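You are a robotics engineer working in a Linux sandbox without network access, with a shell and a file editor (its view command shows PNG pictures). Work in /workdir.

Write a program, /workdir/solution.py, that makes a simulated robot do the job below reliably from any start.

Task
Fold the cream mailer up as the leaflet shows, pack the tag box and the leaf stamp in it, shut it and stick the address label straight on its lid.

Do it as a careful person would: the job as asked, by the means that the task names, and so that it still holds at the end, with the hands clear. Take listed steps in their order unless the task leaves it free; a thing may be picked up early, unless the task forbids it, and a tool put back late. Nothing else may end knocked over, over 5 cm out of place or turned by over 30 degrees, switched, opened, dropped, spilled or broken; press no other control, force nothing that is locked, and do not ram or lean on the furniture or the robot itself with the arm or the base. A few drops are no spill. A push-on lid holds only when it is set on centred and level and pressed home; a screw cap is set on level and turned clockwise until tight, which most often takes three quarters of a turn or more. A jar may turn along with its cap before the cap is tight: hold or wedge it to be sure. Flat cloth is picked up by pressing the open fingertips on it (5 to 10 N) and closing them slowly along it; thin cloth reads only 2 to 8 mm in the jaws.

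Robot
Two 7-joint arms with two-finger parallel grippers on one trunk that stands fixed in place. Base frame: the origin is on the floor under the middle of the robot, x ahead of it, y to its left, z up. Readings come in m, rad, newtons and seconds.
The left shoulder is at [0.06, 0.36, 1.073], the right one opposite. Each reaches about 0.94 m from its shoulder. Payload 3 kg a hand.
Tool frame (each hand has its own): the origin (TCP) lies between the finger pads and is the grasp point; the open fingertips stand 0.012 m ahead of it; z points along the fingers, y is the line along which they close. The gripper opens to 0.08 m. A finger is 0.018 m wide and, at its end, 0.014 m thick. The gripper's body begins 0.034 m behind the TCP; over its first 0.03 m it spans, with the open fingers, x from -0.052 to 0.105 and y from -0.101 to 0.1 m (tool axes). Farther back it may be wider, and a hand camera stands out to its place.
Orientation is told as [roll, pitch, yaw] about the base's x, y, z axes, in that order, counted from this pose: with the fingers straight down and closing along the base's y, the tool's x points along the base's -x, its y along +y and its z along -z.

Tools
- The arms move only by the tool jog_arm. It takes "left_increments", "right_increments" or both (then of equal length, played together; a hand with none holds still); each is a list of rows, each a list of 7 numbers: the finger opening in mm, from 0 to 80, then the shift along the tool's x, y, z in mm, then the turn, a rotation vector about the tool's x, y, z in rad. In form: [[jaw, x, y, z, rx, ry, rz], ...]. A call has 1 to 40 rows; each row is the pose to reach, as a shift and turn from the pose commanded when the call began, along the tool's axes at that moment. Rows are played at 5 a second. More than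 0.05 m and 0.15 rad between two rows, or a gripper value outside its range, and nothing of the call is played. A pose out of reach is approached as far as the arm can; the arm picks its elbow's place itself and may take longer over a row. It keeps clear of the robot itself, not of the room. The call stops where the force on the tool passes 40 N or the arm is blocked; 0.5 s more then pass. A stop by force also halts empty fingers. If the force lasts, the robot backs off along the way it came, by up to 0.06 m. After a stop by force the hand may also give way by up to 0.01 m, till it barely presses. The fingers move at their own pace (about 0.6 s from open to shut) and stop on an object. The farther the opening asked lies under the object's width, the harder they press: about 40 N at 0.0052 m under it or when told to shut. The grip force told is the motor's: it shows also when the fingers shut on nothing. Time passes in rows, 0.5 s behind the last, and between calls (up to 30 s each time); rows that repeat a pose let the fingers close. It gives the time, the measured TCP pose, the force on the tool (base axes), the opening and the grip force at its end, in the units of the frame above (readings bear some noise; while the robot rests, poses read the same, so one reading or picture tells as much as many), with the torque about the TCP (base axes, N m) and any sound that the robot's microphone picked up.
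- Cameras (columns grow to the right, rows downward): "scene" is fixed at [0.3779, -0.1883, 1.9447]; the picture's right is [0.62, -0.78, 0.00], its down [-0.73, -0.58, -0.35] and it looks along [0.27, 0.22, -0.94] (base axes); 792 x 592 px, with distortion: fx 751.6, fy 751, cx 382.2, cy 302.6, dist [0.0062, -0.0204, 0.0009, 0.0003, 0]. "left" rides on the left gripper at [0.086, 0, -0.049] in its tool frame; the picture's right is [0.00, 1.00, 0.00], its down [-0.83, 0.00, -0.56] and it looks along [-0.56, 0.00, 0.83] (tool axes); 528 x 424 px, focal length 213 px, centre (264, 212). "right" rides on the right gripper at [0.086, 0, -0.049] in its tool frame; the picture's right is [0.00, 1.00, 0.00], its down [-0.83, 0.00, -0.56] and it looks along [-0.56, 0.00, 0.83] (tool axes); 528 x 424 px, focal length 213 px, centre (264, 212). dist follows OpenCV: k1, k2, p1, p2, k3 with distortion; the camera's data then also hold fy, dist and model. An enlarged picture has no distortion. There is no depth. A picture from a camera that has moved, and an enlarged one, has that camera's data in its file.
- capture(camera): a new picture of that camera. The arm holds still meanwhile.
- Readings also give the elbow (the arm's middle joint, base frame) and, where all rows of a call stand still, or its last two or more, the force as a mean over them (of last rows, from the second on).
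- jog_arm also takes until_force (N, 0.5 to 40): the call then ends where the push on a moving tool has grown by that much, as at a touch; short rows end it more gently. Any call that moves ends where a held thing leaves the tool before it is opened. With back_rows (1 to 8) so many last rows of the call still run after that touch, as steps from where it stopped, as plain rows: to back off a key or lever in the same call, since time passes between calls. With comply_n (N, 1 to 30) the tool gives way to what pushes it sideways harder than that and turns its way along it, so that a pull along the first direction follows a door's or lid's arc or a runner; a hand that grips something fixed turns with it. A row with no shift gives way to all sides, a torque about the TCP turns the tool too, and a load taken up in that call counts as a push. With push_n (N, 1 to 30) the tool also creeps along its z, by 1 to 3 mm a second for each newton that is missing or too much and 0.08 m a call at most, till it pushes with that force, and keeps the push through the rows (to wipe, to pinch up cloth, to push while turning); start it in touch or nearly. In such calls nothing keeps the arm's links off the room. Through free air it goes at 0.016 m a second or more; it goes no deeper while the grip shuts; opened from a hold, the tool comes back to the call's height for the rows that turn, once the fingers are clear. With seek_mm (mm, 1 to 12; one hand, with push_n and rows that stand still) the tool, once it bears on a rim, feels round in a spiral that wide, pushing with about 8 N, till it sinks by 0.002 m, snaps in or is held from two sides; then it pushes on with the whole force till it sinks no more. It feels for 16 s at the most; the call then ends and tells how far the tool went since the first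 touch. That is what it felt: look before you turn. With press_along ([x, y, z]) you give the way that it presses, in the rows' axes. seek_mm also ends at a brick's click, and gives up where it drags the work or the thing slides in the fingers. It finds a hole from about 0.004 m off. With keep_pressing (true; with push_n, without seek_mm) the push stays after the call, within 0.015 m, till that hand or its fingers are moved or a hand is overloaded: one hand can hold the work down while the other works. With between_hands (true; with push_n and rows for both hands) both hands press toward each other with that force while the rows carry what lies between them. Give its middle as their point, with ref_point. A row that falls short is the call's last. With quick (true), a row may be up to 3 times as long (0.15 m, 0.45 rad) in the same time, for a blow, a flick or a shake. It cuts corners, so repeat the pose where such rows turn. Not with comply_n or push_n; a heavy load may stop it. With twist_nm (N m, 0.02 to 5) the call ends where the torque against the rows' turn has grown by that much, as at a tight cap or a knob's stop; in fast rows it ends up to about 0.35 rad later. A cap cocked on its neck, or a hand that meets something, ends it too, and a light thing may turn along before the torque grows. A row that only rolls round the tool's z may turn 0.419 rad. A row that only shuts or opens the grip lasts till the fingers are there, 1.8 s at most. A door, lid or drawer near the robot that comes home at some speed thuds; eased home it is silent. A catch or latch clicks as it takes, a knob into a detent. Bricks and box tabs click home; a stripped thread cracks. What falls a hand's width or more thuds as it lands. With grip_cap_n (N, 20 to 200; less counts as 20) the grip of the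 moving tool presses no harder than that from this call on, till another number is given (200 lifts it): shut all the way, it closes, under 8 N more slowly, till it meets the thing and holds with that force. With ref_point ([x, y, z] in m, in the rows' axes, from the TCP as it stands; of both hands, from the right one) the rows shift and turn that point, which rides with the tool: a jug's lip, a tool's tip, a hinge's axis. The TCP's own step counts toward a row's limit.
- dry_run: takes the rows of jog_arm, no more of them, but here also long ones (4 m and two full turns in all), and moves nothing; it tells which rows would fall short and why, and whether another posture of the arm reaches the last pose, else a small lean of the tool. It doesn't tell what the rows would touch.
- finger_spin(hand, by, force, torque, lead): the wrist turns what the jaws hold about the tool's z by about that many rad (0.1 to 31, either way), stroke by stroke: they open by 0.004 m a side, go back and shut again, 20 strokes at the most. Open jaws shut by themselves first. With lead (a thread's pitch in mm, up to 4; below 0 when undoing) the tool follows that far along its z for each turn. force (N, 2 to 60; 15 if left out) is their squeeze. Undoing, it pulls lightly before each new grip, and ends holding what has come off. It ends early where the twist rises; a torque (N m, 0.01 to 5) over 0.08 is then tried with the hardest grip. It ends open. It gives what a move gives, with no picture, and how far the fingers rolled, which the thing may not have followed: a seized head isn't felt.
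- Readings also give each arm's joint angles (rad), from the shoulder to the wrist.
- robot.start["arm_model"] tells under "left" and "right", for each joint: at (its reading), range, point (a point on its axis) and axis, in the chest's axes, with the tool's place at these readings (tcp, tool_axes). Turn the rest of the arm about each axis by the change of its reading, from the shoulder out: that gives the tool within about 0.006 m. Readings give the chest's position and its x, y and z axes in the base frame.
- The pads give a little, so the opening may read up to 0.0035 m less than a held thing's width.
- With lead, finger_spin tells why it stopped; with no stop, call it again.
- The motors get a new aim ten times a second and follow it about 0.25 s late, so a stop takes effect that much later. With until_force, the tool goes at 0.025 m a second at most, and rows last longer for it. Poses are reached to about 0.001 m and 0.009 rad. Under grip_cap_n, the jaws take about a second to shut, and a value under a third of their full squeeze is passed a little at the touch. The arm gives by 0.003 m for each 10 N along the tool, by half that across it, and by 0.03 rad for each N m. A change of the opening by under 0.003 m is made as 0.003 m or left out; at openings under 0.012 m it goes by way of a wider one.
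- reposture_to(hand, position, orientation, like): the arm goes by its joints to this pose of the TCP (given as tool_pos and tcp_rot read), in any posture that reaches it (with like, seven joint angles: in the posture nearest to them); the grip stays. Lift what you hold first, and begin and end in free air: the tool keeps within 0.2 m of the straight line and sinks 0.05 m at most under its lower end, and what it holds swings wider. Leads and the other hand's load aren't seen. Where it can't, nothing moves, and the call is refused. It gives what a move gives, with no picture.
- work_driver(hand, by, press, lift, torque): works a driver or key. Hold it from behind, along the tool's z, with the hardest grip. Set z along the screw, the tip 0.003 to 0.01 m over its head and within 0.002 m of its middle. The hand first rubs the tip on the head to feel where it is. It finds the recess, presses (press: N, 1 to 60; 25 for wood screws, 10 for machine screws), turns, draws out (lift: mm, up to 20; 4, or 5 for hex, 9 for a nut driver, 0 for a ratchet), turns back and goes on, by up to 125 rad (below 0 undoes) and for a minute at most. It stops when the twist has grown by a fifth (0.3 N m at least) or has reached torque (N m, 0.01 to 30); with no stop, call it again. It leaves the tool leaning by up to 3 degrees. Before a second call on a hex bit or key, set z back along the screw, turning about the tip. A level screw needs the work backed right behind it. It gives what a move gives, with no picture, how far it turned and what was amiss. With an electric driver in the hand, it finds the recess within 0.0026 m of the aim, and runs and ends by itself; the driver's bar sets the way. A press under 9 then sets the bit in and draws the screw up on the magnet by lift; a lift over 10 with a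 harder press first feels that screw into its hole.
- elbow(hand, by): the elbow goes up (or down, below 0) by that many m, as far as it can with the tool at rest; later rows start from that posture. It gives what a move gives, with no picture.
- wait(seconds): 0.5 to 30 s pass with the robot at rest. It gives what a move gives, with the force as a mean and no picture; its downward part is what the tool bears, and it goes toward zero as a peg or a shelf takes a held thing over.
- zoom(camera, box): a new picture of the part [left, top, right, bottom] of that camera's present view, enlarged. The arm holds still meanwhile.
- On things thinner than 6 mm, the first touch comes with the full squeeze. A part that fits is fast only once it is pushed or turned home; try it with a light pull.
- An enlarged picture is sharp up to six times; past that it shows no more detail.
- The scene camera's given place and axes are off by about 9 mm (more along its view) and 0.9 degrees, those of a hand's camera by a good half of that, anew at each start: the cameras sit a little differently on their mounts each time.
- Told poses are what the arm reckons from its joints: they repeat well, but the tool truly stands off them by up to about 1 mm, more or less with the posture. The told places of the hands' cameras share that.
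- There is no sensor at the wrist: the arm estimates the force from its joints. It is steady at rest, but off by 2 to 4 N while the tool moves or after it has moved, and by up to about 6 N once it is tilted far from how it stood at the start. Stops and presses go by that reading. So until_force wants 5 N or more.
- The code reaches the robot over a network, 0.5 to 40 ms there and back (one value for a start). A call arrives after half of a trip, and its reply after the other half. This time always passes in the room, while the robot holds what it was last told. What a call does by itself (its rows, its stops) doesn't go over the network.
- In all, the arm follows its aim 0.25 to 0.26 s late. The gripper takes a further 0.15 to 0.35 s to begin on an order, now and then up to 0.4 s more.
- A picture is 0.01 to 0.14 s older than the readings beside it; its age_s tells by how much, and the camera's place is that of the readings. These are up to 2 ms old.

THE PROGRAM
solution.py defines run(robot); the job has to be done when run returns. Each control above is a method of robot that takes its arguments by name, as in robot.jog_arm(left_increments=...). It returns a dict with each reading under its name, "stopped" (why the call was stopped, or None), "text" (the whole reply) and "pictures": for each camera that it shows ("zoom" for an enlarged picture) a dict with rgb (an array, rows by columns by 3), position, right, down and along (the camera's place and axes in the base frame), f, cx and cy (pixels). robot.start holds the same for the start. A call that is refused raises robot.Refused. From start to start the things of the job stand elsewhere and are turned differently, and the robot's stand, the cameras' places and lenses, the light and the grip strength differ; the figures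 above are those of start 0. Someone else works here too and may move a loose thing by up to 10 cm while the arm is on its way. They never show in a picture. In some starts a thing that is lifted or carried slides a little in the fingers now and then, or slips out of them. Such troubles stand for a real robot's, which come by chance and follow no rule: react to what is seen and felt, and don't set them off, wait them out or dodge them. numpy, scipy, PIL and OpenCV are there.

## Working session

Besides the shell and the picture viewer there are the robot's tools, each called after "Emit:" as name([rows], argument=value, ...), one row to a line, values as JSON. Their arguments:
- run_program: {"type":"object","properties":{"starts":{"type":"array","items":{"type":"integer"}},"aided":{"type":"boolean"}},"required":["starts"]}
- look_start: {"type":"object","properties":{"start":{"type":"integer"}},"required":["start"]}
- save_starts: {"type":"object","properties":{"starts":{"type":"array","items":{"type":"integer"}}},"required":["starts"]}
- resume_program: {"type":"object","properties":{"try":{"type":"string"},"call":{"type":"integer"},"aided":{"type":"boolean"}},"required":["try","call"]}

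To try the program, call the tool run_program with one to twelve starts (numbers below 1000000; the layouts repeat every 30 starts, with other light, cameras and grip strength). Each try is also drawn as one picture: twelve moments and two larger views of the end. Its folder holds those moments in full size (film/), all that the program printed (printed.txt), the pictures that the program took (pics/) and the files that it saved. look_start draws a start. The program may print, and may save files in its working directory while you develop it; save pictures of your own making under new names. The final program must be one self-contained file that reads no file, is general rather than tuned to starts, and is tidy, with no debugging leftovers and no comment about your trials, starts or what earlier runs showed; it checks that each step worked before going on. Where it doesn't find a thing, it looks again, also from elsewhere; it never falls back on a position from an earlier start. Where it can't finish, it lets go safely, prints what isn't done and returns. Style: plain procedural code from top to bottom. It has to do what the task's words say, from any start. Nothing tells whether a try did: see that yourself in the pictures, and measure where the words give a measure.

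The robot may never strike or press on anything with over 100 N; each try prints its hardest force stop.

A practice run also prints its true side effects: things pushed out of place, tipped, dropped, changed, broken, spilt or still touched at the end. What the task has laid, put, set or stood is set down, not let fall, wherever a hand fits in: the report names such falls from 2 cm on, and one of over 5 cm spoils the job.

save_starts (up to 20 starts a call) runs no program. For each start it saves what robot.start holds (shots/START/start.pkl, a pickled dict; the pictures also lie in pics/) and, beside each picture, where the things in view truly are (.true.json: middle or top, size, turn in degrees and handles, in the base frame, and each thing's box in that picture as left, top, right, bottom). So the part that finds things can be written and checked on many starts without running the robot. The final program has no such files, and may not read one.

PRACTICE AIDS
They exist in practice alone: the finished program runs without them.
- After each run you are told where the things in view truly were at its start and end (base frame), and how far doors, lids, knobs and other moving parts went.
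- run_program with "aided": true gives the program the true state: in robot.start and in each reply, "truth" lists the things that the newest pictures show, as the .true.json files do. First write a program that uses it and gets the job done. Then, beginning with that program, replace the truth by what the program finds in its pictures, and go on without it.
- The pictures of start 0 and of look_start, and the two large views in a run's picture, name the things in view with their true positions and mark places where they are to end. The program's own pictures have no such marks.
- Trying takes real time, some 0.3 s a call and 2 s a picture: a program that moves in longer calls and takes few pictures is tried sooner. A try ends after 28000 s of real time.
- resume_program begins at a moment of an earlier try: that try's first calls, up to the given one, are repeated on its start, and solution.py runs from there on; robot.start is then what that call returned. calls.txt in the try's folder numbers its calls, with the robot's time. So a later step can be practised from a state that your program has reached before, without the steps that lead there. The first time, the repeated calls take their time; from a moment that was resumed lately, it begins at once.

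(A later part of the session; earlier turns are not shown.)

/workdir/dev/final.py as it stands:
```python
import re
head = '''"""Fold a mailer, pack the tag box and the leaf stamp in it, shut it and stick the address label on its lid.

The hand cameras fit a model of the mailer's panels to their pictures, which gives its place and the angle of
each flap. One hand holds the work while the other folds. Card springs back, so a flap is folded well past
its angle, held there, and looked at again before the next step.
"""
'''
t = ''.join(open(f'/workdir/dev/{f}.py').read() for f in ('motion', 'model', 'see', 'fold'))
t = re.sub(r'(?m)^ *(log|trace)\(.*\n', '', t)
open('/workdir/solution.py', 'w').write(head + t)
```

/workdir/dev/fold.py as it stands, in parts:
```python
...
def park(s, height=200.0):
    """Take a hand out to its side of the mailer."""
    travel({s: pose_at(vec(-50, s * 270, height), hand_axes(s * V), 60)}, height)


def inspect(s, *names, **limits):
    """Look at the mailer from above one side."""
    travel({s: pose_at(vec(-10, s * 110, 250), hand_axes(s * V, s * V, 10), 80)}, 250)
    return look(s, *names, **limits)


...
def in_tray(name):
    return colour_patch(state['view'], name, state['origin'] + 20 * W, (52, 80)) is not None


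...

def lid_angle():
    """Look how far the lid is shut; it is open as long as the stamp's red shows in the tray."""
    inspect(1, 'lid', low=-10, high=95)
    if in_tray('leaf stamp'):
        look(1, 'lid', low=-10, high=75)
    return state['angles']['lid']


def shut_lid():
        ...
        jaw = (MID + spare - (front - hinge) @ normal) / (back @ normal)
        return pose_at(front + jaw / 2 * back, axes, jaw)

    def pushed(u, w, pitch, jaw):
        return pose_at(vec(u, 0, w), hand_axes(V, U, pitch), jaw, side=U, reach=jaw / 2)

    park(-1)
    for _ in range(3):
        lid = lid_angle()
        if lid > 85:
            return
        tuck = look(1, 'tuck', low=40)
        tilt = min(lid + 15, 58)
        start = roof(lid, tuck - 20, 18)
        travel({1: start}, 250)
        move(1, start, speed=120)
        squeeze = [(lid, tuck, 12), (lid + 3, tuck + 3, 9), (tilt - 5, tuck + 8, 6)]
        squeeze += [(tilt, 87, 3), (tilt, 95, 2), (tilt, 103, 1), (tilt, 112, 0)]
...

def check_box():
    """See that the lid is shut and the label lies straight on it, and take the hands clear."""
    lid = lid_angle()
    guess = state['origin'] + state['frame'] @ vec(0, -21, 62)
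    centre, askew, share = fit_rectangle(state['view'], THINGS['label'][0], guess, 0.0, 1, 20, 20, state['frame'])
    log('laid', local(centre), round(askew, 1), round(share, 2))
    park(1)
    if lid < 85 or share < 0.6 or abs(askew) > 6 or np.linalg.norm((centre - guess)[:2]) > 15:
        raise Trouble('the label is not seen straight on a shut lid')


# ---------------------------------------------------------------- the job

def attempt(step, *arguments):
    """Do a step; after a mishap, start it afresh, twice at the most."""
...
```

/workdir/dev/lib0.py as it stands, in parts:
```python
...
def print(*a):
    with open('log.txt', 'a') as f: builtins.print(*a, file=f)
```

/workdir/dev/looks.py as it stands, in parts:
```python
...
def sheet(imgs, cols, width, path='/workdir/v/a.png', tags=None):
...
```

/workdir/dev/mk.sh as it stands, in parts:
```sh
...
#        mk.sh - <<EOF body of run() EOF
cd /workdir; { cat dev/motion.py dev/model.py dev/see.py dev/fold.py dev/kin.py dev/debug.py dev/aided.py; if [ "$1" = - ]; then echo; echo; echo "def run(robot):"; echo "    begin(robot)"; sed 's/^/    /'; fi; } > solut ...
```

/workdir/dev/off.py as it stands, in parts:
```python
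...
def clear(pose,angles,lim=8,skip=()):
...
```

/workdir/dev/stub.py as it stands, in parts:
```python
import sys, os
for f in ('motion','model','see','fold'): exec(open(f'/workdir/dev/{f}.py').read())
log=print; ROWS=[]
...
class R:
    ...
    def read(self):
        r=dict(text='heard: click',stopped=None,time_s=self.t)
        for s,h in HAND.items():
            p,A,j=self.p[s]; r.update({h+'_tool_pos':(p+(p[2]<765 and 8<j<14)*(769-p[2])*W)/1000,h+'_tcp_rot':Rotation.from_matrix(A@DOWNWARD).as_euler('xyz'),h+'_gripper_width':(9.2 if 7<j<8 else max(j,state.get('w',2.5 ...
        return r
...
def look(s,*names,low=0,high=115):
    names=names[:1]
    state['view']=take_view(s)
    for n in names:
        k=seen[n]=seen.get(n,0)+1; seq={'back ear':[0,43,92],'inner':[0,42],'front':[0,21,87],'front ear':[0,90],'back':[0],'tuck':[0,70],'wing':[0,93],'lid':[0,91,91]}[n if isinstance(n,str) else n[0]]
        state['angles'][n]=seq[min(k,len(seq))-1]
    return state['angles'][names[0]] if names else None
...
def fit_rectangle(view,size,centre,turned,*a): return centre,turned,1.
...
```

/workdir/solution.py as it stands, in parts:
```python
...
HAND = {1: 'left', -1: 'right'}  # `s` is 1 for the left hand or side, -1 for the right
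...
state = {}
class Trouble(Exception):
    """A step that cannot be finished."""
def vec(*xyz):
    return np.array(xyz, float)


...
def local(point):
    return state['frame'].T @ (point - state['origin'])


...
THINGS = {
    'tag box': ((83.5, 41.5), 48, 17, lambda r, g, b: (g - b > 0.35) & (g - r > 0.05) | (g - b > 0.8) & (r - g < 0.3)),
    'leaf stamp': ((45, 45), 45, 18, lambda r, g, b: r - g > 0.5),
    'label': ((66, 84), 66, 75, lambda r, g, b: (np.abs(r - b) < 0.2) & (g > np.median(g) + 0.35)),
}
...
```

View /workdir/v/label_check.png

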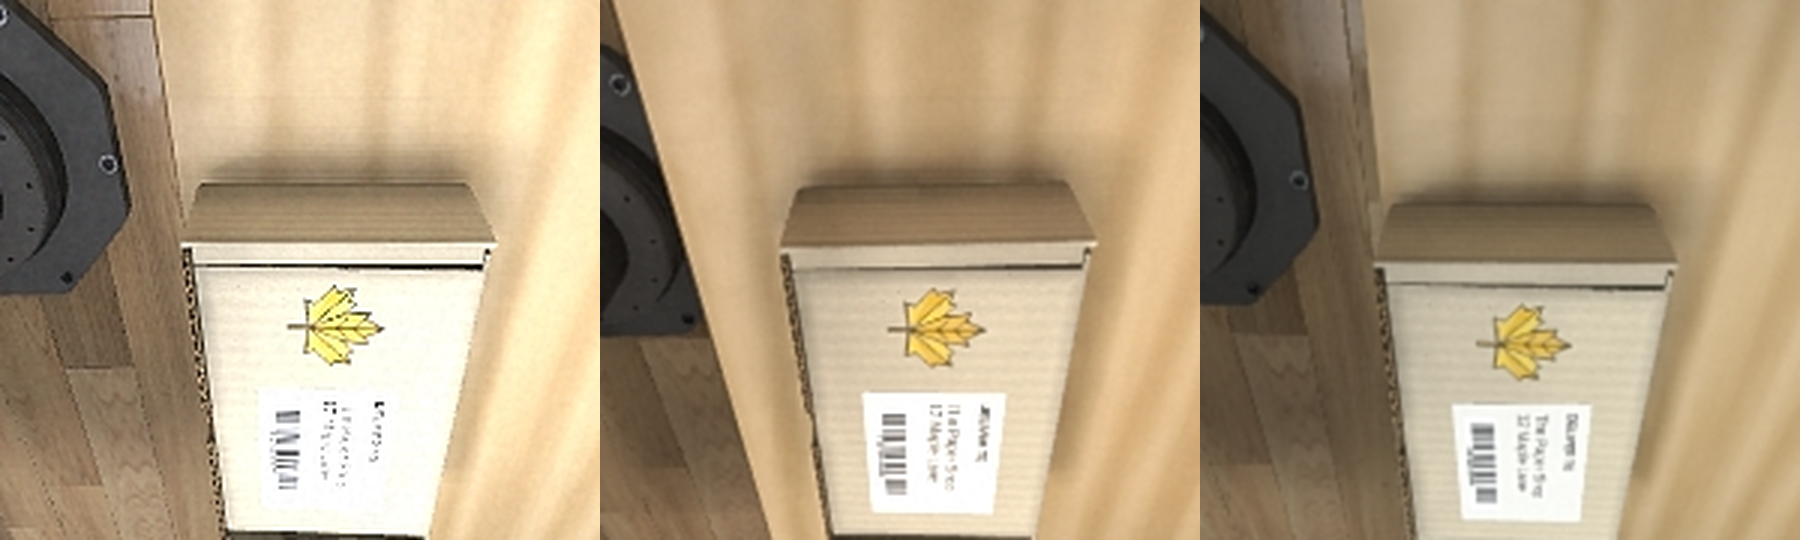

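```bash
cd /workdir; cat > v/bright.py <<'E'
import glob,json,numpy as np
from PIL import Image
rows=[]
for d in sorted(glob.glob('runs/07[25678]_*')):
    L=sorted(glob.glob(d+'/pics/*_left.png')); R=sorted(glob.glob(d+'/pics/*_right.png'))
    if len(L)<20: continue
    a=np.array(Image.open(L[-1]).convert('RGB'))[150:185,235:245].reshape(-1,3)
    rows.append((d[5:],np.median(a,0)))
for n,m in sorted(rows,key=lambda r:-r[1].sum())[:8]: print(n,m)
print(len(rows))
E
python3 v/bright.py; grep -h hanging runs/07[267]_*/log.txt | awk '{print $NF}' | sort -n | uniq -c | head; python3 - <<'E'
from PIL import Image
import glob
fs=['runs/078_start508/pics/530_left.png','runs/078_start508/pics/527_left.png','runs/078_start508/pics/519_right.png','runs/078_start508/pics/577_left.png']
m=Image.new('RGB',(1056,848))
for k,f in enumerate(fs): m.paste(Image.open('/workdir/'+f).convert('RGB'),(528*(k%2),424*(k//2)))
m.save('/workdir/v/a.png')
E
```

```text
078_start508 [246. 236. 214.]
078_start488 [249.  230.5 195. ]
077_start480 [255. 230. 187.]
072_start406 [230. 224. 208.]
072_start397 [229. 222. 198.]
077_start463 [226. 213. 188.]
077_start466 [221. 209. 188.]
072_start415 [204. 209. 199.]
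56
      1 0.88
      1 0.89
      6 0.91
      4 0.92
      1 0.93
      2 0.94
      2 0.95
      3 0.96
      2 0.97
      4 0.98
```

View /workdir/v/a.png

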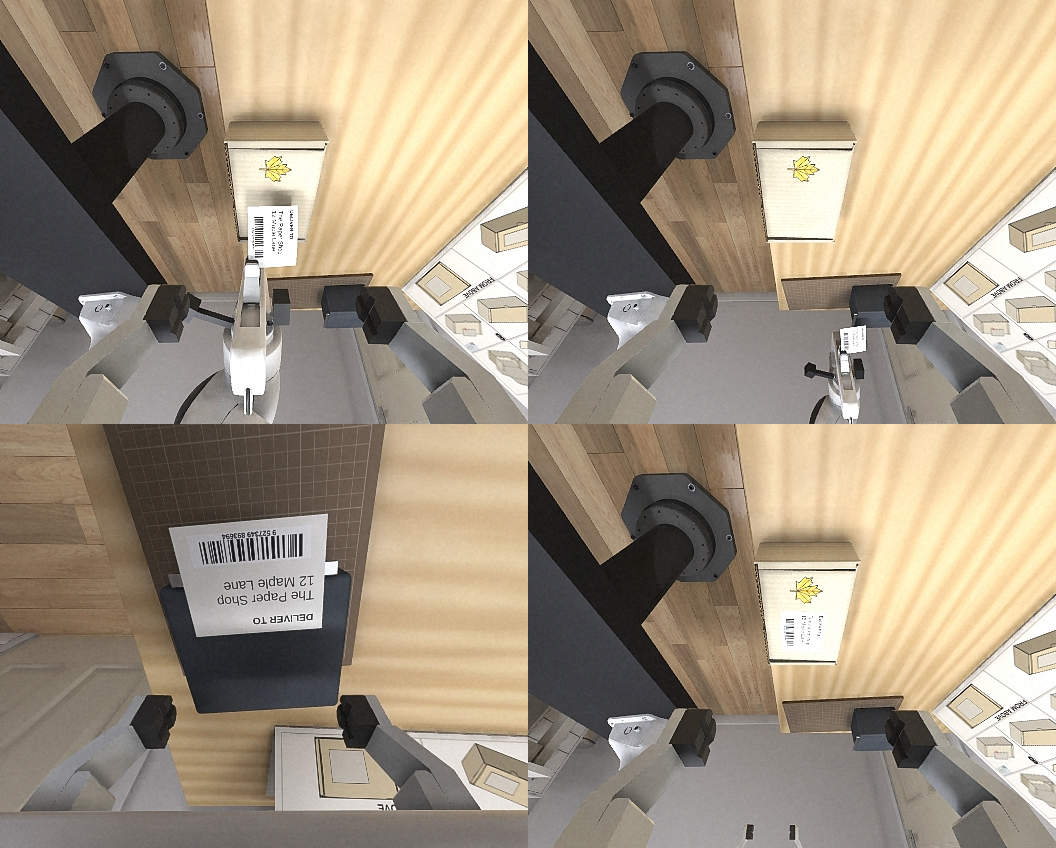

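```bash
cd /workdir; python3 - <<'E'
def sub(f,a,b):
    t=open(f'dev/{f}.py').read(); assert t.count(a)==1,(f,a,t.count(a)); open(f'dev/{f}.py','w').write(t.replace(a,b))
sub('fold','''def lid_angle():
    """Look how far the lid is shut; it is open as long as the stamp's red shows in the tray."""
    inspect(1, 'lid', low=-10, high=95)
    if in_tray('leaf stamp'):
        look(1, 'lid', low=-10, high=75)
''','''def lid_angle(s):
    """Look how far the lid is shut; it is open as long as the stamp's red shows in the tray."""
    inspect(s, 'lid', low=-10, high=95)
    if in_tray('leaf stamp'):
        look(s, 'lid', low=-10, high=75)
''')
sub('fold','''        lid = lid_angle()
        if lid > 85:''','''        lid = lid_angle(1)
        if lid > 85:''')
t=open('dev/fold.py').read()
a=t.index('def check_box():'); b=t.index('# ---------------------------------------------------------------- the job')
t=t[:a]+'''def check_box():
    """See, from one side or else the other, that the lid is shut and the label lies straight on it; take the hands clear."""
    for s in HAND:
        lid = lid_angle(s)
        guess = state['origin'] + state['frame'] @ vec(0, -21, 62)
        centre, askew, share = fit_rectangle(state['view'], THINGS['label'][0], guess, 0.0, 1, 20, 20, state['frame'])
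        log('laid', local(centre), round(askew, 1), round(share, 2))
        park(s)
        if lid > 85 and share > 0.6 and abs(askew) < 6 and np.linalg.norm((centre - guess)[:2]) < 15:
            return
    raise Trouble('the label is not seen straight on a shut lid')


'''+t[b:]
open('dev/fold.py','w').write(t)
E
python3 dev/stub.py | tail -4; python3 dev/final.py; python3 -m py_compile solution.py; awk 'length>125{print NR": "length}' solution.py; diff v/solution_078.py solution.py
python3 - <<'E'
import glob,numpy as np,cv2,sys
sys.path.insert(0,'/workdir/dev'); from looks import sheet
ims=[];tags=[]
for d in sorted(glob.glob('/workdir/runs/078_*')):
    L=sorted(glob.glob(d+'/pics/*_left.png'))
    # the last left picture in which the stamp's red shows in the middle
    for f in L[::-1]:
        a=cv2.imread(f)[...,::-1]; c=a[100:260,200:330].astype(float)
        if ((np.log(c[...,0]+12)-np.log(c[...,1]+12))>0.6).sum()>25: ims.append(a[90:270,174:354]); tags.append(d[-3:]+' '+f[-12:-9]); break
sheet(ims,4,360,tags=tags)
E
```

```text
laid [  0. -21.  62.] 0.0 1.0
   t 727
ok
361 2b67011f832d2705a1e28dc4aec3dcaa
1274c1274
< def lid_angle():
---
> def lid_angle(s):
1276c1276
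<     inspect(1, 'lid', low=-10, high=95)
---
>     inspect(s, 'lid', low=-10, high=95)
1278c1278
<         look(1, 'lid', low=-10, high=75)
---
>         look(s, 'lid', low=-10, high=75)
1298c1298
<         lid = lid_angle()
---
>         lid = lid_angle(1)
1385,1391c1385,1393
<     """See that the lid is shut and the label lies straight on it, and take the hands clear."""
<     lid = lid_angle()
<     guess = state['origin'] + state['frame'] @ vec(0, -21, 62)
<     centre, askew, share = fit_rectangle(state['view'], THINGS['label'][0], guess, 0.0, 1, 20, 20, state['frame'])
<     park(1)
<     if lid < 85 or share < 0.6 or abs(askew) > 6 or np.linalg.norm((centre - guess)[:2]) > 15:
<         raise Trouble('the label is not seen straight on a shut lid')
---
>     """See, from one side or else the other, that the lid is shut and the label lies straight on it; take the hands clear."""
>     for s in HAND:
>         lid = lid_angle(s)
>         guess = state['origin'] + state['frame'] @ vec(0, -21, 62)
>         centre, askew, share = fit_rectangle(state['view'], THINGS['label'][0], guess, 0.0, 1, 20, 20, state['frame'])
>         park(s)
>         if lid > 85 and share > 0.6 and abs(askew) < 6 and np.linalg.norm((centre - guess)[:2]) < 15:
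>             return
>     raise Trouble('the label is not seen straight on a shut lid')
```

View /workdir/v/a.png

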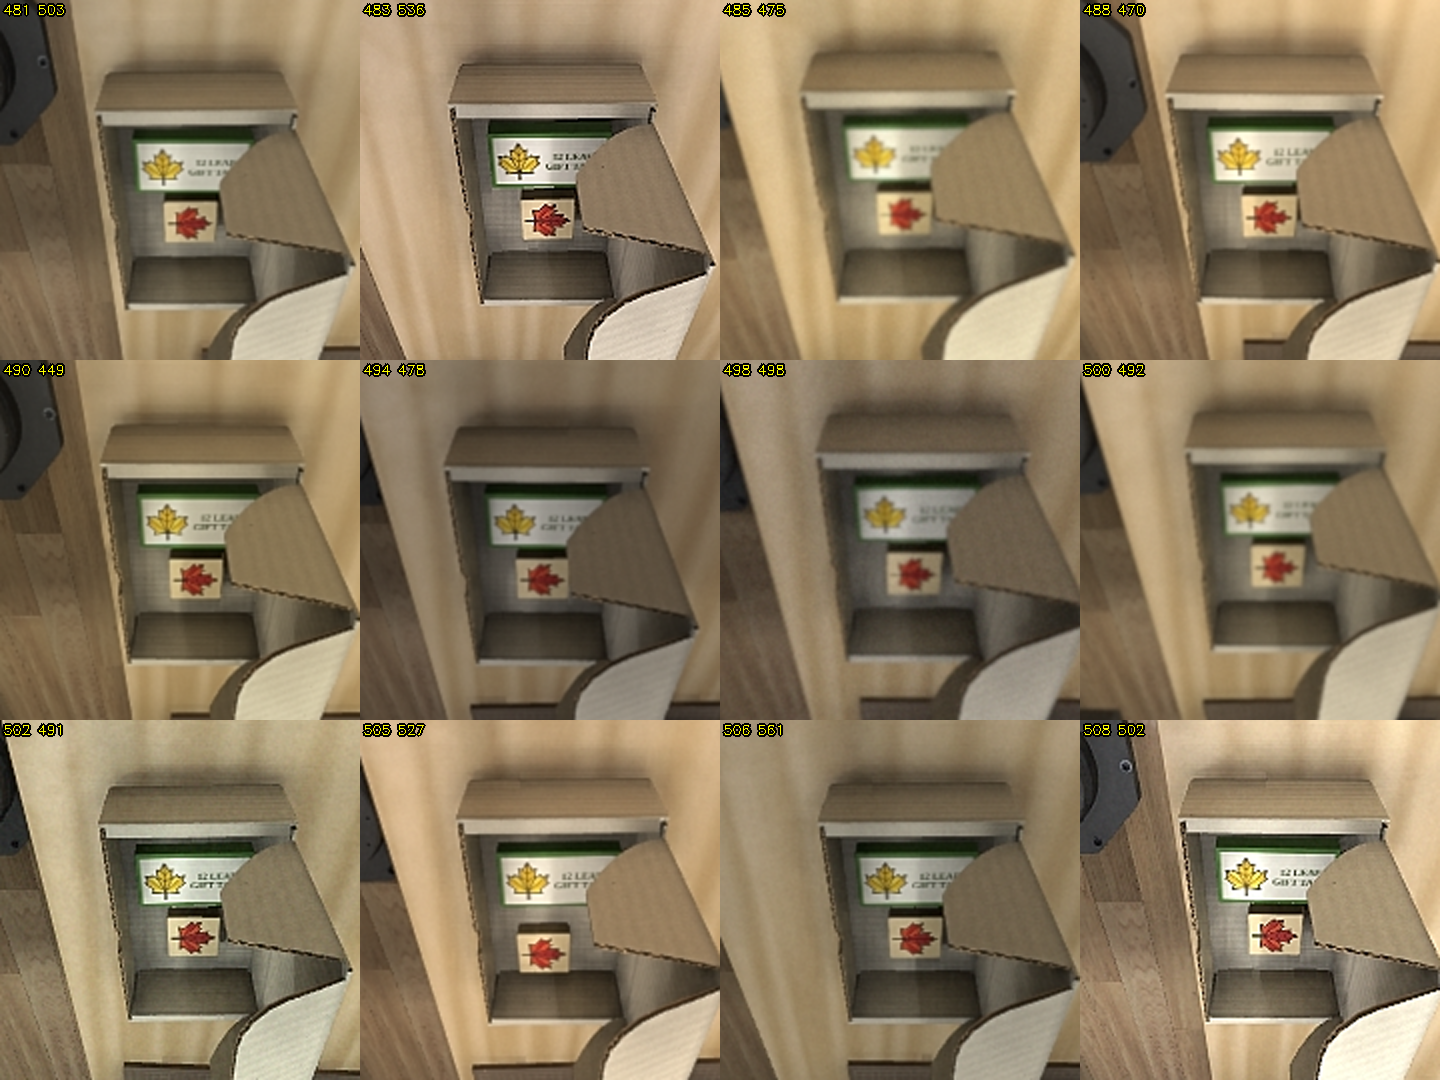

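```bash
cd /workdir; cp solution.py v/solution_079.py; cp dev/fold.py dev/fold_079.py; md5sum solution.py
```

```text
e9e7b6c03160e0aad423f393bf762c3f  solution.py
```

Emit:
run_program(starts=[508,512,514,521,525,529,537,540,553,557,563,569])

```text
start 508: the program ran to its end; ended at 974 s after 527 calls; force stops 2, the hardest at 40 N; side effects: none; picture: runs/079_start508/film.png
truly, at the start (base frame, m): cream mailer middle [0.58, 0.137, 0.741], turned -100.0 degrees; tag box middle [0.538, -0.241, 0.757], turned 5.0 degrees; cream mailer inside top [0.583, 0.136, 0.743], turned -100.0 degrees; leaf stamp middle [0.547, -0.34, 0.758], turned -81.0 degrees; address label middle [0.673, -0.279, 0.824], turned -85.0 degrees; cream mailer front wall middle [0.493, 0.153, 0.741], turned to 0.0 degrees (shut 90.0, open 0.0); cream mailer left front ear middle [0.515, 0.267, 0.741], turned to -0.0 degrees (shut 90.0, open 0.0); cream mailer left outer wall middle [0.602, 0.258, 0.741], turned to -0.0 degrees (shut 90.0, open 0.0); cream mailer left wall top middle [0.608, 0.29, 0.741], turned to 0.0 degrees (shut 90.0, open 0.0); cream mailer back wall middle [0.667, 0.121, 0.741], turned to -0.0 degrees (shut 90.0, open 0.0); cream mailer left inner wall middle [0.614, 0.322, 0.741], turned to 0.0 degrees (shut 90.0, open 0.0); cream mailer left back ear middle [0.686, 0.235, 0.741], turned to 0.0 degrees (shut 90.0, open 0.0); label feeder middle [0.723, -0.275, 0.786], turned -85.0 degrees; brown project board middle [0.637, -0.282, 0.744], turned -85.0 degrees; cream mailer right front ear middle [0.473, 0.039, 0.741], turned to -0.0 degrees (shut 90.0, open 0.0); cream mailer right outer wall middle [0.557, 0.016, 0.741], turned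 to -0.0 degrees (shut 90.0, open 0.0)
truly, at the end (base frame, m): address label middle [0.515, 0.114, 0.8], turned -88.0 degrees; cream mailer right wall top middle [0.517, 0.044, 0.801], turned to 86.5 degrees (shut 90.0, open 0.0); cream mailer left wall top middle [0.515, 0.225, 0.801], turned to 86.9 degrees (shut 90.0, open 0.0); cream mailer right outer wall middle [0.517, 0.041, 0.771], turned to 89.5 degrees (shut 90.0, open 0.0); cream mailer left outer wall middle [0.515, 0.228, 0.771], turned to 89.5 degrees (shut 90.0, open 0.0); cream mailer right inner wall middle [0.517, 0.048, 0.772], turned to 92.8 degrees (shut 90.0, open 0.0); cream mailer left inner wall middle [0.515, 0.221, 0.772], turned to 92.4 degrees (shut 90.0, open 0.0); cream mailer right lid wing middle [0.518, 0.054, 0.776], turned to 92.5 degrees (shut 90.0, open 0.0); cream mailer left lid wing middle [0.515, 0.216, 0.776], turned to 92.6 degrees (shut 90.0, open 0.0); felt pad middle [0.626, 0.513, 0.764], turned -89.0 degrees; brown project board middle [0.637, -0.282, 0.744], turned -85.0 degrees; cream mailer lid middle [0.517, 0.135, 0.798], turned to 91.5 degrees (shut 90.0, open 0.0); cream mailer front wall middle [0.457, 0.134, 0.771], turned to 89.4 degrees (shut 90.0, open 0.0); cream mailer tuck flap middle [0.46, 0.134, 0.77], turned to 88.0 degrees (shut 90.0, open 0.0); label feeder middle [0.723, -0.275, 0.786], turned -85.0 degrees; red leaf blotter middle [0.725, 0.513, 0.764], turned -90.0 degrees
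truly, parts that move: cream mailer front wall turns from 90 (shut) to 0 (open) degrees: 0 at the start, -2 to 146.7 on the way, 89.4 at the end; cream mailer left front ear turns from 90 (shut) to 0 (open) degrees: -0 at the start, -27.9 to 152.6 on the way, 89.5 at the end; cream mailer left outer wall turns from 90 (shut) to 0 (open) degrees: -0 at the start, -0.1 to 90.5 on the way, 89.5 at the end; cream mailer left wall top turns from 90 (shut) to 0 (open) degrees: 0 at the start, -2.3 to 90.3 on the way, 86.9 at the end; cream mailer back wall turns from 90 (shut) to 0 (open) degrees: -0 at the start, -0 to 91.3 on the way, 90.8 at the end; cream mailer left inner wall turns from 90 (shut) to 0 (open) degrees: 0 at the start, 0 to 129.5 on the way, 92.4 at the end; cream mailer left back ear turns from 90 (shut) to 0 (open) degrees: 0 at the start, -0.1 to 154 on the way, 89.5 at the end; cream mailer right front ear turns from 90 (shut) to 0 (open) degrees: -0 at the start, -27.9 to 150.9 on the way, 89.5 at the end

start 512: the program ran to its end; ended at 913 s after 476 calls; force stops 1, the hardest at 40 N; side effects: none; picture: runs/079_start512/film.png
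truly, at the start (base frame, m): cream mailer middle [0.508, 0.133, 0.741], turned -90.0 degrees; tag box middle [0.445, -0.241, 0.757], turned 5.0 degrees; cream mailer inside top [0.512, 0.133, 0.743], turned -90.0 degrees; leaf stamp middle [0.454, -0.341, 0.758], turned -81.0 degrees; address label middle [0.58, -0.279, 0.824], turned -85.0 degrees; label feeder middle [0.63, -0.275, 0.786], turned -85.0 degrees; brown project board middle [0.544, -0.283, 0.744], turned -85.0 degrees; cream mailer right outer wall middle [0.508, 0.01, 0.741], turned to -0.0 degrees (shut 90.0, open 0.0); cream mailer right front ear middle [0.421, 0.017, 0.741], turned to -0.0 degrees (shut 90.0, open 0.0); cream mailer front wall middle [0.42, 0.133, 0.741], turned to 0.0 degrees (shut 90.0, open 0.0); cream mailer right wall top middle [0.508, -0.023, 0.741], turned to 0.0 degrees (shut 90.0, open 0.0); cream mailer right back ear middle [0.595, 0.016, 0.741], turned to 0.0 degrees (shut 90.0, open 0.0); cream mailer right inner wall middle [0.508, -0.055, 0.741], turned to 0.0 degrees (shut 90.0, open 0.0); cream mailer back wall middle [0.597, 0.132, 0.741], turned to -0.0 degrees (shut 90.0, open 0.0); cream mailer left outer wall middle [0.509, 0.256, 0.741], turned to -0.0 degrees (shut 90.0, open 0.0); cream mailer left front ear middle [0.421, 0.249, 0.741], turned to -0.0 degrees (shut 90.0, open 0.0)
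truly, at the end (base frame, m): address label middle [0.538, 0.112, 0.8], turned -81.0 degrees; felt pad middle [0.527, 0.513, 0.764], turned -90.0 degrees; cream mailer right wall top middle [0.546, 0.042, 0.801], turned to 86.8 degrees (shut 90.0, open 0.0); label feeder middle [0.63, -0.275, 0.786], turned -85.0 degrees; cream mailer left wall top middle [0.521, 0.22, 0.801], turned to 86.8 degrees (shut 90.0, open 0.0); brown project board middle [0.544, -0.283, 0.744], turned -85.0 degrees; cream mailer right outer wall middle [0.547, 0.038, 0.771], turned to 89.5 degrees (shut 90.0, open 0.0); cream mailer left outer wall middle [0.521, 0.224, 0.771], turned to 89.5 degrees (shut 90.0, open 0.0); cream mailer right lid wing middle [0.546, 0.05, 0.776], turned to 89.6 degrees (shut 90.0, open 0.0); cream mailer right inner wall middle [0.546, 0.046, 0.772], turned to 92.5 degrees (shut 90.0, open 0.0); cream mailer left inner wall middle [0.522, 0.217, 0.772], turned to 92.5 degrees (shut 90.0, open 0.0); cream mailer left lid wing middle [0.523, 0.212, 0.776], turned to 90.3 degrees (shut 90.0, open 0.0); red leaf blotter middle [0.625, 0.513, 0.764], turned -90.0 degrees; cream mailer lid middle [0.535, 0.131, 0.798], turned to 91.5 degrees (shut 90.0, open 0.0); cream mailer front wall middle [0.475, 0.123, 0.771], turned to 89.4 degrees (shut 90.0, open 0.0); cream mailer tuck flap middle [0.478, 0.123, 0.77], turned to 88.0 degrees (shut 90.0, open 0.0)
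truly, parts that move: cream mailer right outer wall turns from 90 (shut) to 0 (open) degrees: -0 at the start, -0 to 90.5 on the way, 89.5 at the end; cream mailer right front ear turns from 90 (shut) to 0 (open) degrees: -0 at the start, -27.9 to 152.1 on the way, 89.5 at the end; cream mailer front wall turns from 90 (shut) to 0 (open) degrees: 0 at the start, 0 to 146.6 on the way, 89.4 at the end; cream mailer right wall top turns from 90 (shut) to 0 (open) degrees: 0 at the start, -2.3 to 89.8 on the way, 86.8 at the end; cream mailer right back ear turns from 90 (shut) to 0 (open) degrees: 0 at the start, 0 to 153.4 on the way, 89.5 at the end; cream mailer right inner wall turns from 90 (shut) to 0 (open) degrees: 0 at the start, 0 to 133.9 on the way, 92.5 at the end; cream mailer back wall turns from 90 (shut) to 0 (open) degrees: -0 at the start, -0 to 91.3 on the way, 90.8 at the end; cream mailer left outer wall turns from 90 (shut) to 0 (open) degrees: -0 at the start, -0.1 to 90.5 on the way, 89.5 at the end

start 514: the program ran to its end; ended at 961 s after 506 calls; force stops 2, the hardest at 40 N; side effects: none; picture: runs/079_start514/film.png
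truly, at the start (base frame, m): cream mailer middle [0.596, 0.2, 0.741], turned -109.0 degrees; tag box middle [0.614, -0.172, 0.757], turned -4.0 degrees; cream mailer inside top [0.6, 0.199, 0.743], turned -109.0 degrees; leaf stamp middle [0.606, -0.271, 0.758], turned -90.0 degrees; address label middle [0.741, -0.231, 0.824], turned -94.0 degrees; cream mailer left outer wall middle [0.636, 0.317, 0.741], turned to -0.0 degrees (shut 90.0, open 0.0); cream mailer left front ear middle [0.551, 0.338, 0.741], turned to -0.0 degrees (shut 90.0, open 0.0); cream mailer left wall top middle [0.646, 0.348, 0.741], turned to 0.0 degrees (shut 90.0, open 0.0); cream mailer left inner wall middle [0.657, 0.379, 0.741], turned to 0.0 degrees (shut 90.0, open 0.0); cream mailer front wall middle [0.512, 0.229, 0.741], turned to 0.0 degrees (shut 90.0, open 0.0); cream mailer left back ear middle [0.716, 0.282, 0.741], turned to 0.0 degrees (shut 90.0, open 0.0); brown project board middle [0.705, -0.228, 0.744], turned -94.0 degrees; cream mailer back wall middle [0.68, 0.172, 0.741], turned to -0.0 degrees (shut 90.0, open 0.0); label feeder middle [0.791, -0.235, 0.786], turned -94.0 degrees; cream mailer left lid wing middle [0.797, 0.242, 0.741], turned to 0.0 degrees (shut 90.0, open 0.0); cream mailer right front ear middle [0.476, 0.119, 0.741], turned to -0.0 degrees (shut 90.0, open 0.0)
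truly, at the end (base frame, m): address label middle [0.522, 0.119, 0.8], turned -91.0 degrees; cream mailer right wall top middle [0.52, 0.047, 0.801], turned to 86.3 degrees (shut 90.0, open 0.0); cream mailer left wall top middle [0.523, 0.227, 0.801], turned to 86.6 degrees (shut 90.0, open 0.0); cream mailer right outer wall middle [0.52, 0.044, 0.771], turned to 89.5 degrees (shut 90.0, open 0.0); cream mailer left outer wall middle [0.523, 0.231, 0.771], turned to 89.5 degrees (shut 90.0, open 0.0); cream mailer right inner wall middle [0.52, 0.051, 0.772], turned to 93.0 degrees (shut 90.0, open 0.0); cream mailer right lid wing middle [0.521, 0.055, 0.776], turned to 90.4 degrees (shut 90.0, open 0.0); cream mailer left inner wall middle [0.523, 0.224, 0.772], turned to 92.7 degrees (shut 90.0, open 0.0); cream mailer left lid wing middle [0.523, 0.219, 0.776], turned to 91.0 degrees (shut 90.0, open 0.0); felt pad middle [0.626, 0.564, 0.764], turned -89.0 degrees; cream mailer lid middle [0.522, 0.137, 0.798], turned to 91.5 degrees (shut 90.0, open 0.0); cream mailer front wall middle [0.462, 0.138, 0.771], turned to 89.4 degrees (shut 90.0, open 0.0); cream mailer tuck flap middle [0.465, 0.138, 0.77], turned to 88.0 degrees (shut 90.0, open 0.0); brown project board middle [0.705, -0.228, 0.744], turned -94.0 degrees; cream mailer back wall middle [0.58, 0.136, 0.771], turned to 90.8 degrees (shut 90.0, open 0.0); red leaf blotter middle [0.725, 0.563, 0.764], turned -90.0 degrees
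truly, parts that move: cream mailer left outer wall turns from 90 (shut) to 0 (open) degrees: -0 at the start, -0.1 to 90.5 on the way, 89.5 at the end; cream mailer left front ear turns from 90 (shut) to 0 (open) degrees: -0 at the start, -26.9 to 153.7 on the way, 89.5 at the end; cream mailer left wall top turns from 90 (shut) to 0 (open) degrees: 0 at the start, -2.3 to 90 on the way, 86.6 at the end; cream mailer left inner wall turns from 90 (shut) to 0 (open) degrees: 0 at the start, 0 to 128.6 on the way, 92.7 at the end; cream mailer front wall turns from 90 (shut) to 0 (open) degrees: 0 at the start, -0.7 to 145.9 on the way, 89.4 at the end; cream mailer left back ear turns from 90 (shut) to 0 (open) degrees: 0 at the start, 0 to 153.1 on the way, 89.5 at the end; cream mailer back wall turns from 90 (shut) to 0 (open) degrees: -0 at the start, -0 to 91.3 on the way, 90.8 at the end; cream mailer left lid wing turns from 90 (shut) to 0 (open) degrees: 0 at the start, 0 to 157.2 on the way, 91 at the end

start 521: the program ran to its end; ended at 913 s after 475 calls; force stops 1, the hardest at 40 N; side effects: none; picture: runs/079_start521/film.png
truly, at the start (base frame, m): cream mailer middle [0.541, 0.25, 0.741], turned -91.0 degrees; tag box middle [0.503, -0.142, 0.757], turned 1.0 degrees; cream mailer inside top [0.545, 0.25, 0.743], turned -91.0 degrees; leaf stamp middle [0.505, -0.242, 0.758], turned -85.0 degrees; address label middle [0.635, -0.189, 0.824], turned -89.0 degrees; brown project board middle [0.599, -0.19, 0.744], turned -89.0 degrees; label feeder middle [0.685, -0.188, 0.786], turned -89.0 degrees; cream mailer left outer wall middle [0.542, 0.373, 0.741], turned to -0.0 degrees (shut 90.0, open 0.0); cream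 mailer left back ear middle [0.629, 0.365, 0.741], turned to 0.0 degrees (shut 90.0, open 0.0); cream mailer left wall top middle [0.542, 0.406, 0.741], turned to 0.0 degrees (shut 90.0, open 0.0); cream mailer left inner wall middle [0.543, 0.438, 0.741], turned to 0.0 degrees (shut 90.0, open 0.0); cream mailer back wall middle [0.629, 0.249, 0.741], turned to -0.0 degrees (shut 90.0, open 0.0); cream mailer left front ear middle [0.455, 0.367, 0.741], turned to -0.0 degrees (shut 90.0, open 0.0); cream mailer front wall middle [0.452, 0.251, 0.741], turned to 0.0 degrees (shut 90.0, open 0.0); cream mailer left lid wing middle [0.718, 0.352, 0.741], turned to 0.0 degrees (shut 90.0, open 0.0); cream mailer lid middle [0.716, 0.248, 0.741], turned to -0.0 degrees (shut 90.0, open 0.0)
truly, at the end (base frame, m): cream mailer middle [0.522, 0.155, 0.741], turned -89.0 degrees; address label middle [0.523, 0.137, 0.8], turned -88.0 degrees; cream mailer right wall top middle [0.523, 0.065, 0.801], turned to 86.3 degrees (shut 90.0, open 0.0); cream mailer left wall top middle [0.521, 0.245, 0.801], turned to 86.8 degrees (shut 90.0, open 0.0); brown project board middle [0.599, -0.19, 0.744], turned -89.0 degrees; cream mailer right outer wall middle [0.523, 0.062, 0.771], turned to 89.5 degrees (shut 90.0, open 0.0); cream mailer left outer wall middle [0.52, 0.249, 0.771], turned to 89.5 degrees (shut 90.0, open 0.0); cream mailer right inner wall middle [0.523, 0.069, 0.772], turned to 93.0 degrees (shut 90.0, open 0.0); cream mailer right lid wing middle [0.523, 0.074, 0.776], turned to 92.7 degrees (shut 90.0, open 0.0); cream mailer left inner wall middle [0.521, 0.241, 0.772], turned to 92.5 degrees (shut 90.0, open 0.0); cream mailer left lid wing middle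 [0.521, 0.236, 0.776], turned to 92.7 degrees (shut 90.0, open 0.0); label feeder middle [0.685, -0.188, 0.786], turned -89.0 degrees; felt pad middle [0.577, 0.613, 0.764], turned -90.0 degrees; cream mailer lid middle [0.522, 0.155, 0.798], turned to 91.5 degrees (shut 90.0, open 0.0); cream mailer front wall middle [0.462, 0.154, 0.771], turned to 89.4 degrees (shut 90.0, open 0.0); cream mailer tuck flap middle [0.465, 0.154, 0.77], turned to 88.1 degrees (shut 90.0, open 0.0)
truly, parts that move: cream mailer left outer wall turns from 90 (shut) to 0 (open) degrees: -0 at the start, -0.1 to 90.5 on the way, 89.5 at the end; cream mailer left back ear turns from 90 (shut) to 0 (open) degrees: 0 at the start, 0 to 154.1 on the way, 89.5 at the end; cream mailer left wall top turns from 90 (shut) to 0 (open) degrees: 0 at the start, -2.6 to 90.1 on the way, 86.8 at the end; cream mailer left inner wall turns from 90 (shut) to 0 (open) degrees: 0 at the start, 0 to 130.9 on the way, 92.5 at the end; cream mailer back wall turns from 90 (shut) to 0 (open) degrees: -0 at the start, -0 to 91.3 on the way, 90.8 at the end; cream mailer left front ear turns from 90 (shut) to 0 (open) degrees: -0 at the start, -27.9 to 152.1 on the way, 89.5 at the end; cream mailer front wall turns from 90 (shut) to 0 (open) degrees: 0 at the start, 0 to 146.7 on the way, 89.4 at the end; cream mailer left lid wing turns from 90 (shut) to 0 (open) degrees: 0 at the start, 0 to 158.7 on the way, 92.7 at the end

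start 525: the program ran to its end; ended at 977 s after 517 calls; force stops 2, the hardest at 40 N; side effects: none; picture: runs/079_start525/film.png
truly, at the start (base frame, m): cream mailer middle [0.546, 0.131, 0.741], turned -100.0 degrees; tag box middle [0.5, -0.218, 0.757], turned -4.0 degrees; cream mailer inside top [0.55, 0.131, 0.743], turned -100.0 degrees; leaf stamp middle [0.494, -0.318, 0.758], turned -90.0 degrees; address label middle [0.628, -0.277, 0.824], turned -94.0 degrees; label feeder middle [0.678, -0.28, 0.786], turned -94.0 degrees; brown project board middle [0.592, -0.274, 0.744], turned -94.0 degrees; cream mailer front wall middle [0.459, 0.146, 0.741], turned to 0.0 degrees (shut 90.0, open 0.0); cream mailer left outer wall middle [0.567, 0.252, 0.741], turned to -0.0 degrees (shut 90.0, open 0.0); cream mailer left front ear middle [0.48, 0.261, 0.741], turned to -0.0 degrees (shut 90.0, open 0.0); cream mailer back wall middle [0.634, 0.116, 0.741], turned to -0.0 degrees (shut 90.0, open 0.0); cream mailer left wall top middle [0.573, 0.285, 0.741], turned to 0.0 degrees (shut 90.0, open 0.0); cream mailer left back ear middle [0.652, 0.231, 0.741], turned to 0.0 degrees (shut 90.0, open 0.0); cream mailer right outer wall middle [0.525, 0.01, 0.741], turned to -0.0 degrees (shut 90.0, open 0.0); cream mailer right front ear middle [0.441, 0.032, 0.741], turned to -0.0 degrees (shut 90.0, open 0.0); cream mailer right inner wall middle [0.514, -0.054, 0.741], turned to 0.0 degrees (shut 90.0, open 0.0)
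truly, at the end (base frame, m): address label middle [0.525, 0.116, 0.8], turned -90.0 degrees; cream mailer right wall top middle [0.525, 0.044, 0.801], turned to 85.3 degrees (shut 90.0, open 0.0); felt pad middle [0.577, 0.513, 0.764], turned -90.0 degrees; cream mailer left wall top middle [0.526, 0.225, 0.801], turned to 87.2 degrees (shut 90.0, open 0.0); cream mailer right outer wall middle [0.525, 0.041, 0.771], turned to 89.5 degrees (shut 90.0, open 0.0); cream mailer right inner wall middle [0.525, 0.048, 0.772], turned to 93.9 degrees (shut 90.0, open 0.0); cream mailer left outer wall middle [0.526, 0.228, 0.771], turned to 89.5 degrees (shut 90.0, open 0.0); cream mailer right lid wing middle [0.526, 0.053, 0.776], turned to 91.9 degrees (shut 90.0, open 0.0); cream mailer left inner wall middle [0.526, 0.221, 0.772], turned to 92.1 degrees (shut 90.0, open 0.0); cream mailer left lid wing middle [0.527, 0.216, 0.776], turned to 91.8 degrees (shut 90.0, open 0.0); brown project board middle [0.592, -0.274, 0.744], turned -94.0 degrees; red leaf blotter middle [0.675, 0.513, 0.764], turned -90.0 degrees; label feeder middle [0.678, -0.28, 0.786], turned -94.0 degrees; cream mailer lid middle [0.527, 0.134, 0.798], turned to 91.5 degrees (shut 90.0, open 0.0); cream mailer front wall middle [0.467, 0.135, 0.771], turned to 89.4 degrees (shut 90.0, open 0.0); cream mailer tuck flap middle [0.47, 0.135, 0.77], turned to 88.0 degrees (shut 90.0, open 0.0)
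truly, parts that move: cream mailer front wall turns from 90 (shut) to 0 (open) degrees: 0 at the start, 0 to 146.8 on the way, 89.4 at the end; cream mailer left outer wall turns from 90 (shut) to 0 (open) degrees: -0 at the start, -0.1 to 90.5 on the way, 89.5 at the end; cream mailer left front ear turns from 90 (shut) to 0 (open) degrees: -0 at the start, -27.9 to 153.6 on the way, 89.5 at the end; cream mailer back wall turns from 90 (shut) to 0 (open) degrees: -0 at the start, -0 to 91.3 on the way, 90.8 at the end; cream mailer left wall top turns from 90 (shut) to 0 (open) degrees: 0 at the start, -1.8 to 90.7 on the way, 87.2 at the end; cream mailer left back ear turns from 90 (shut) to 0 (open) degrees: 0 at the start, 0 to 152.9 on the way, 89.5 at the end; cream mailer right outer wall turns from 90 (shut) to 0 (open) degrees: -0 at the start, -0.1 to 90.5 on the way, 89.5 at the end; cream mailer right front ear turns from 90 (shut) to 0 (open) degrees: -0 at the start, -27.9 to 152.8 on the way, 89.5 at the end

start 529: the program ran to its end; ended at 923 s after 486 calls; force stops 0; side effects: none; picture: runs/079_start529/film.png
truly, at the start (base frame, m): cream mailer middle [0.565, 0.262, 0.741], turned -87.0 degrees; tag box middle [0.571, -0.084, 0.757], turned -4.0 degrees; cream mailer inside top [0.569, 0.262, 0.743], turned -87.0 degrees; leaf stamp middle [0.565, -0.184, 0.758], turned -90.0 degrees; address label middle [0.699, -0.142, 0.824], turned -94.0 degrees; brown project board middle [0.663, -0.14, 0.744], turned -94.0 degrees; label feeder middle [0.749, -0.145, 0.786], turned -94.0 degrees; cream mailer front wall middle [0.477, 0.258, 0.741], turned to 0.0 degrees (shut 90.0, open 0.0); cream mailer left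 front ear middle [0.473, 0.374, 0.741], turned to -0.0 degrees (shut 90.0, open 0.0); cream mailer right front ear middle [0.483, 0.142, 0.741], turned to -0.0 degrees (shut 90.0, open 0.0); cream mailer left outer wall middle [0.559, 0.385, 0.741], turned to -0.0 degrees (shut 90.0, open 0.0); cream mailer right outer wall middle [0.571, 0.139, 0.741], turned to -0.0 degrees (shut 90.0, open 0.0); cream mailer left wall top middle [0.558, 0.417, 0.741], turned to 0.0 degrees (shut 90.0, open 0.0); cream mailer back wall middle [0.654, 0.266, 0.741], turned to -0.0 degrees (shut 90.0, open 0.0); cream mailer right wall top middle [0.572, 0.106, 0.741], turned to 0.0 degrees (shut 90.0, open 0.0); cream mailer left inner wall middle [0.556, 0.45, 0.741], turned to 0.0 degrees (shut 90.0, open 0.0)
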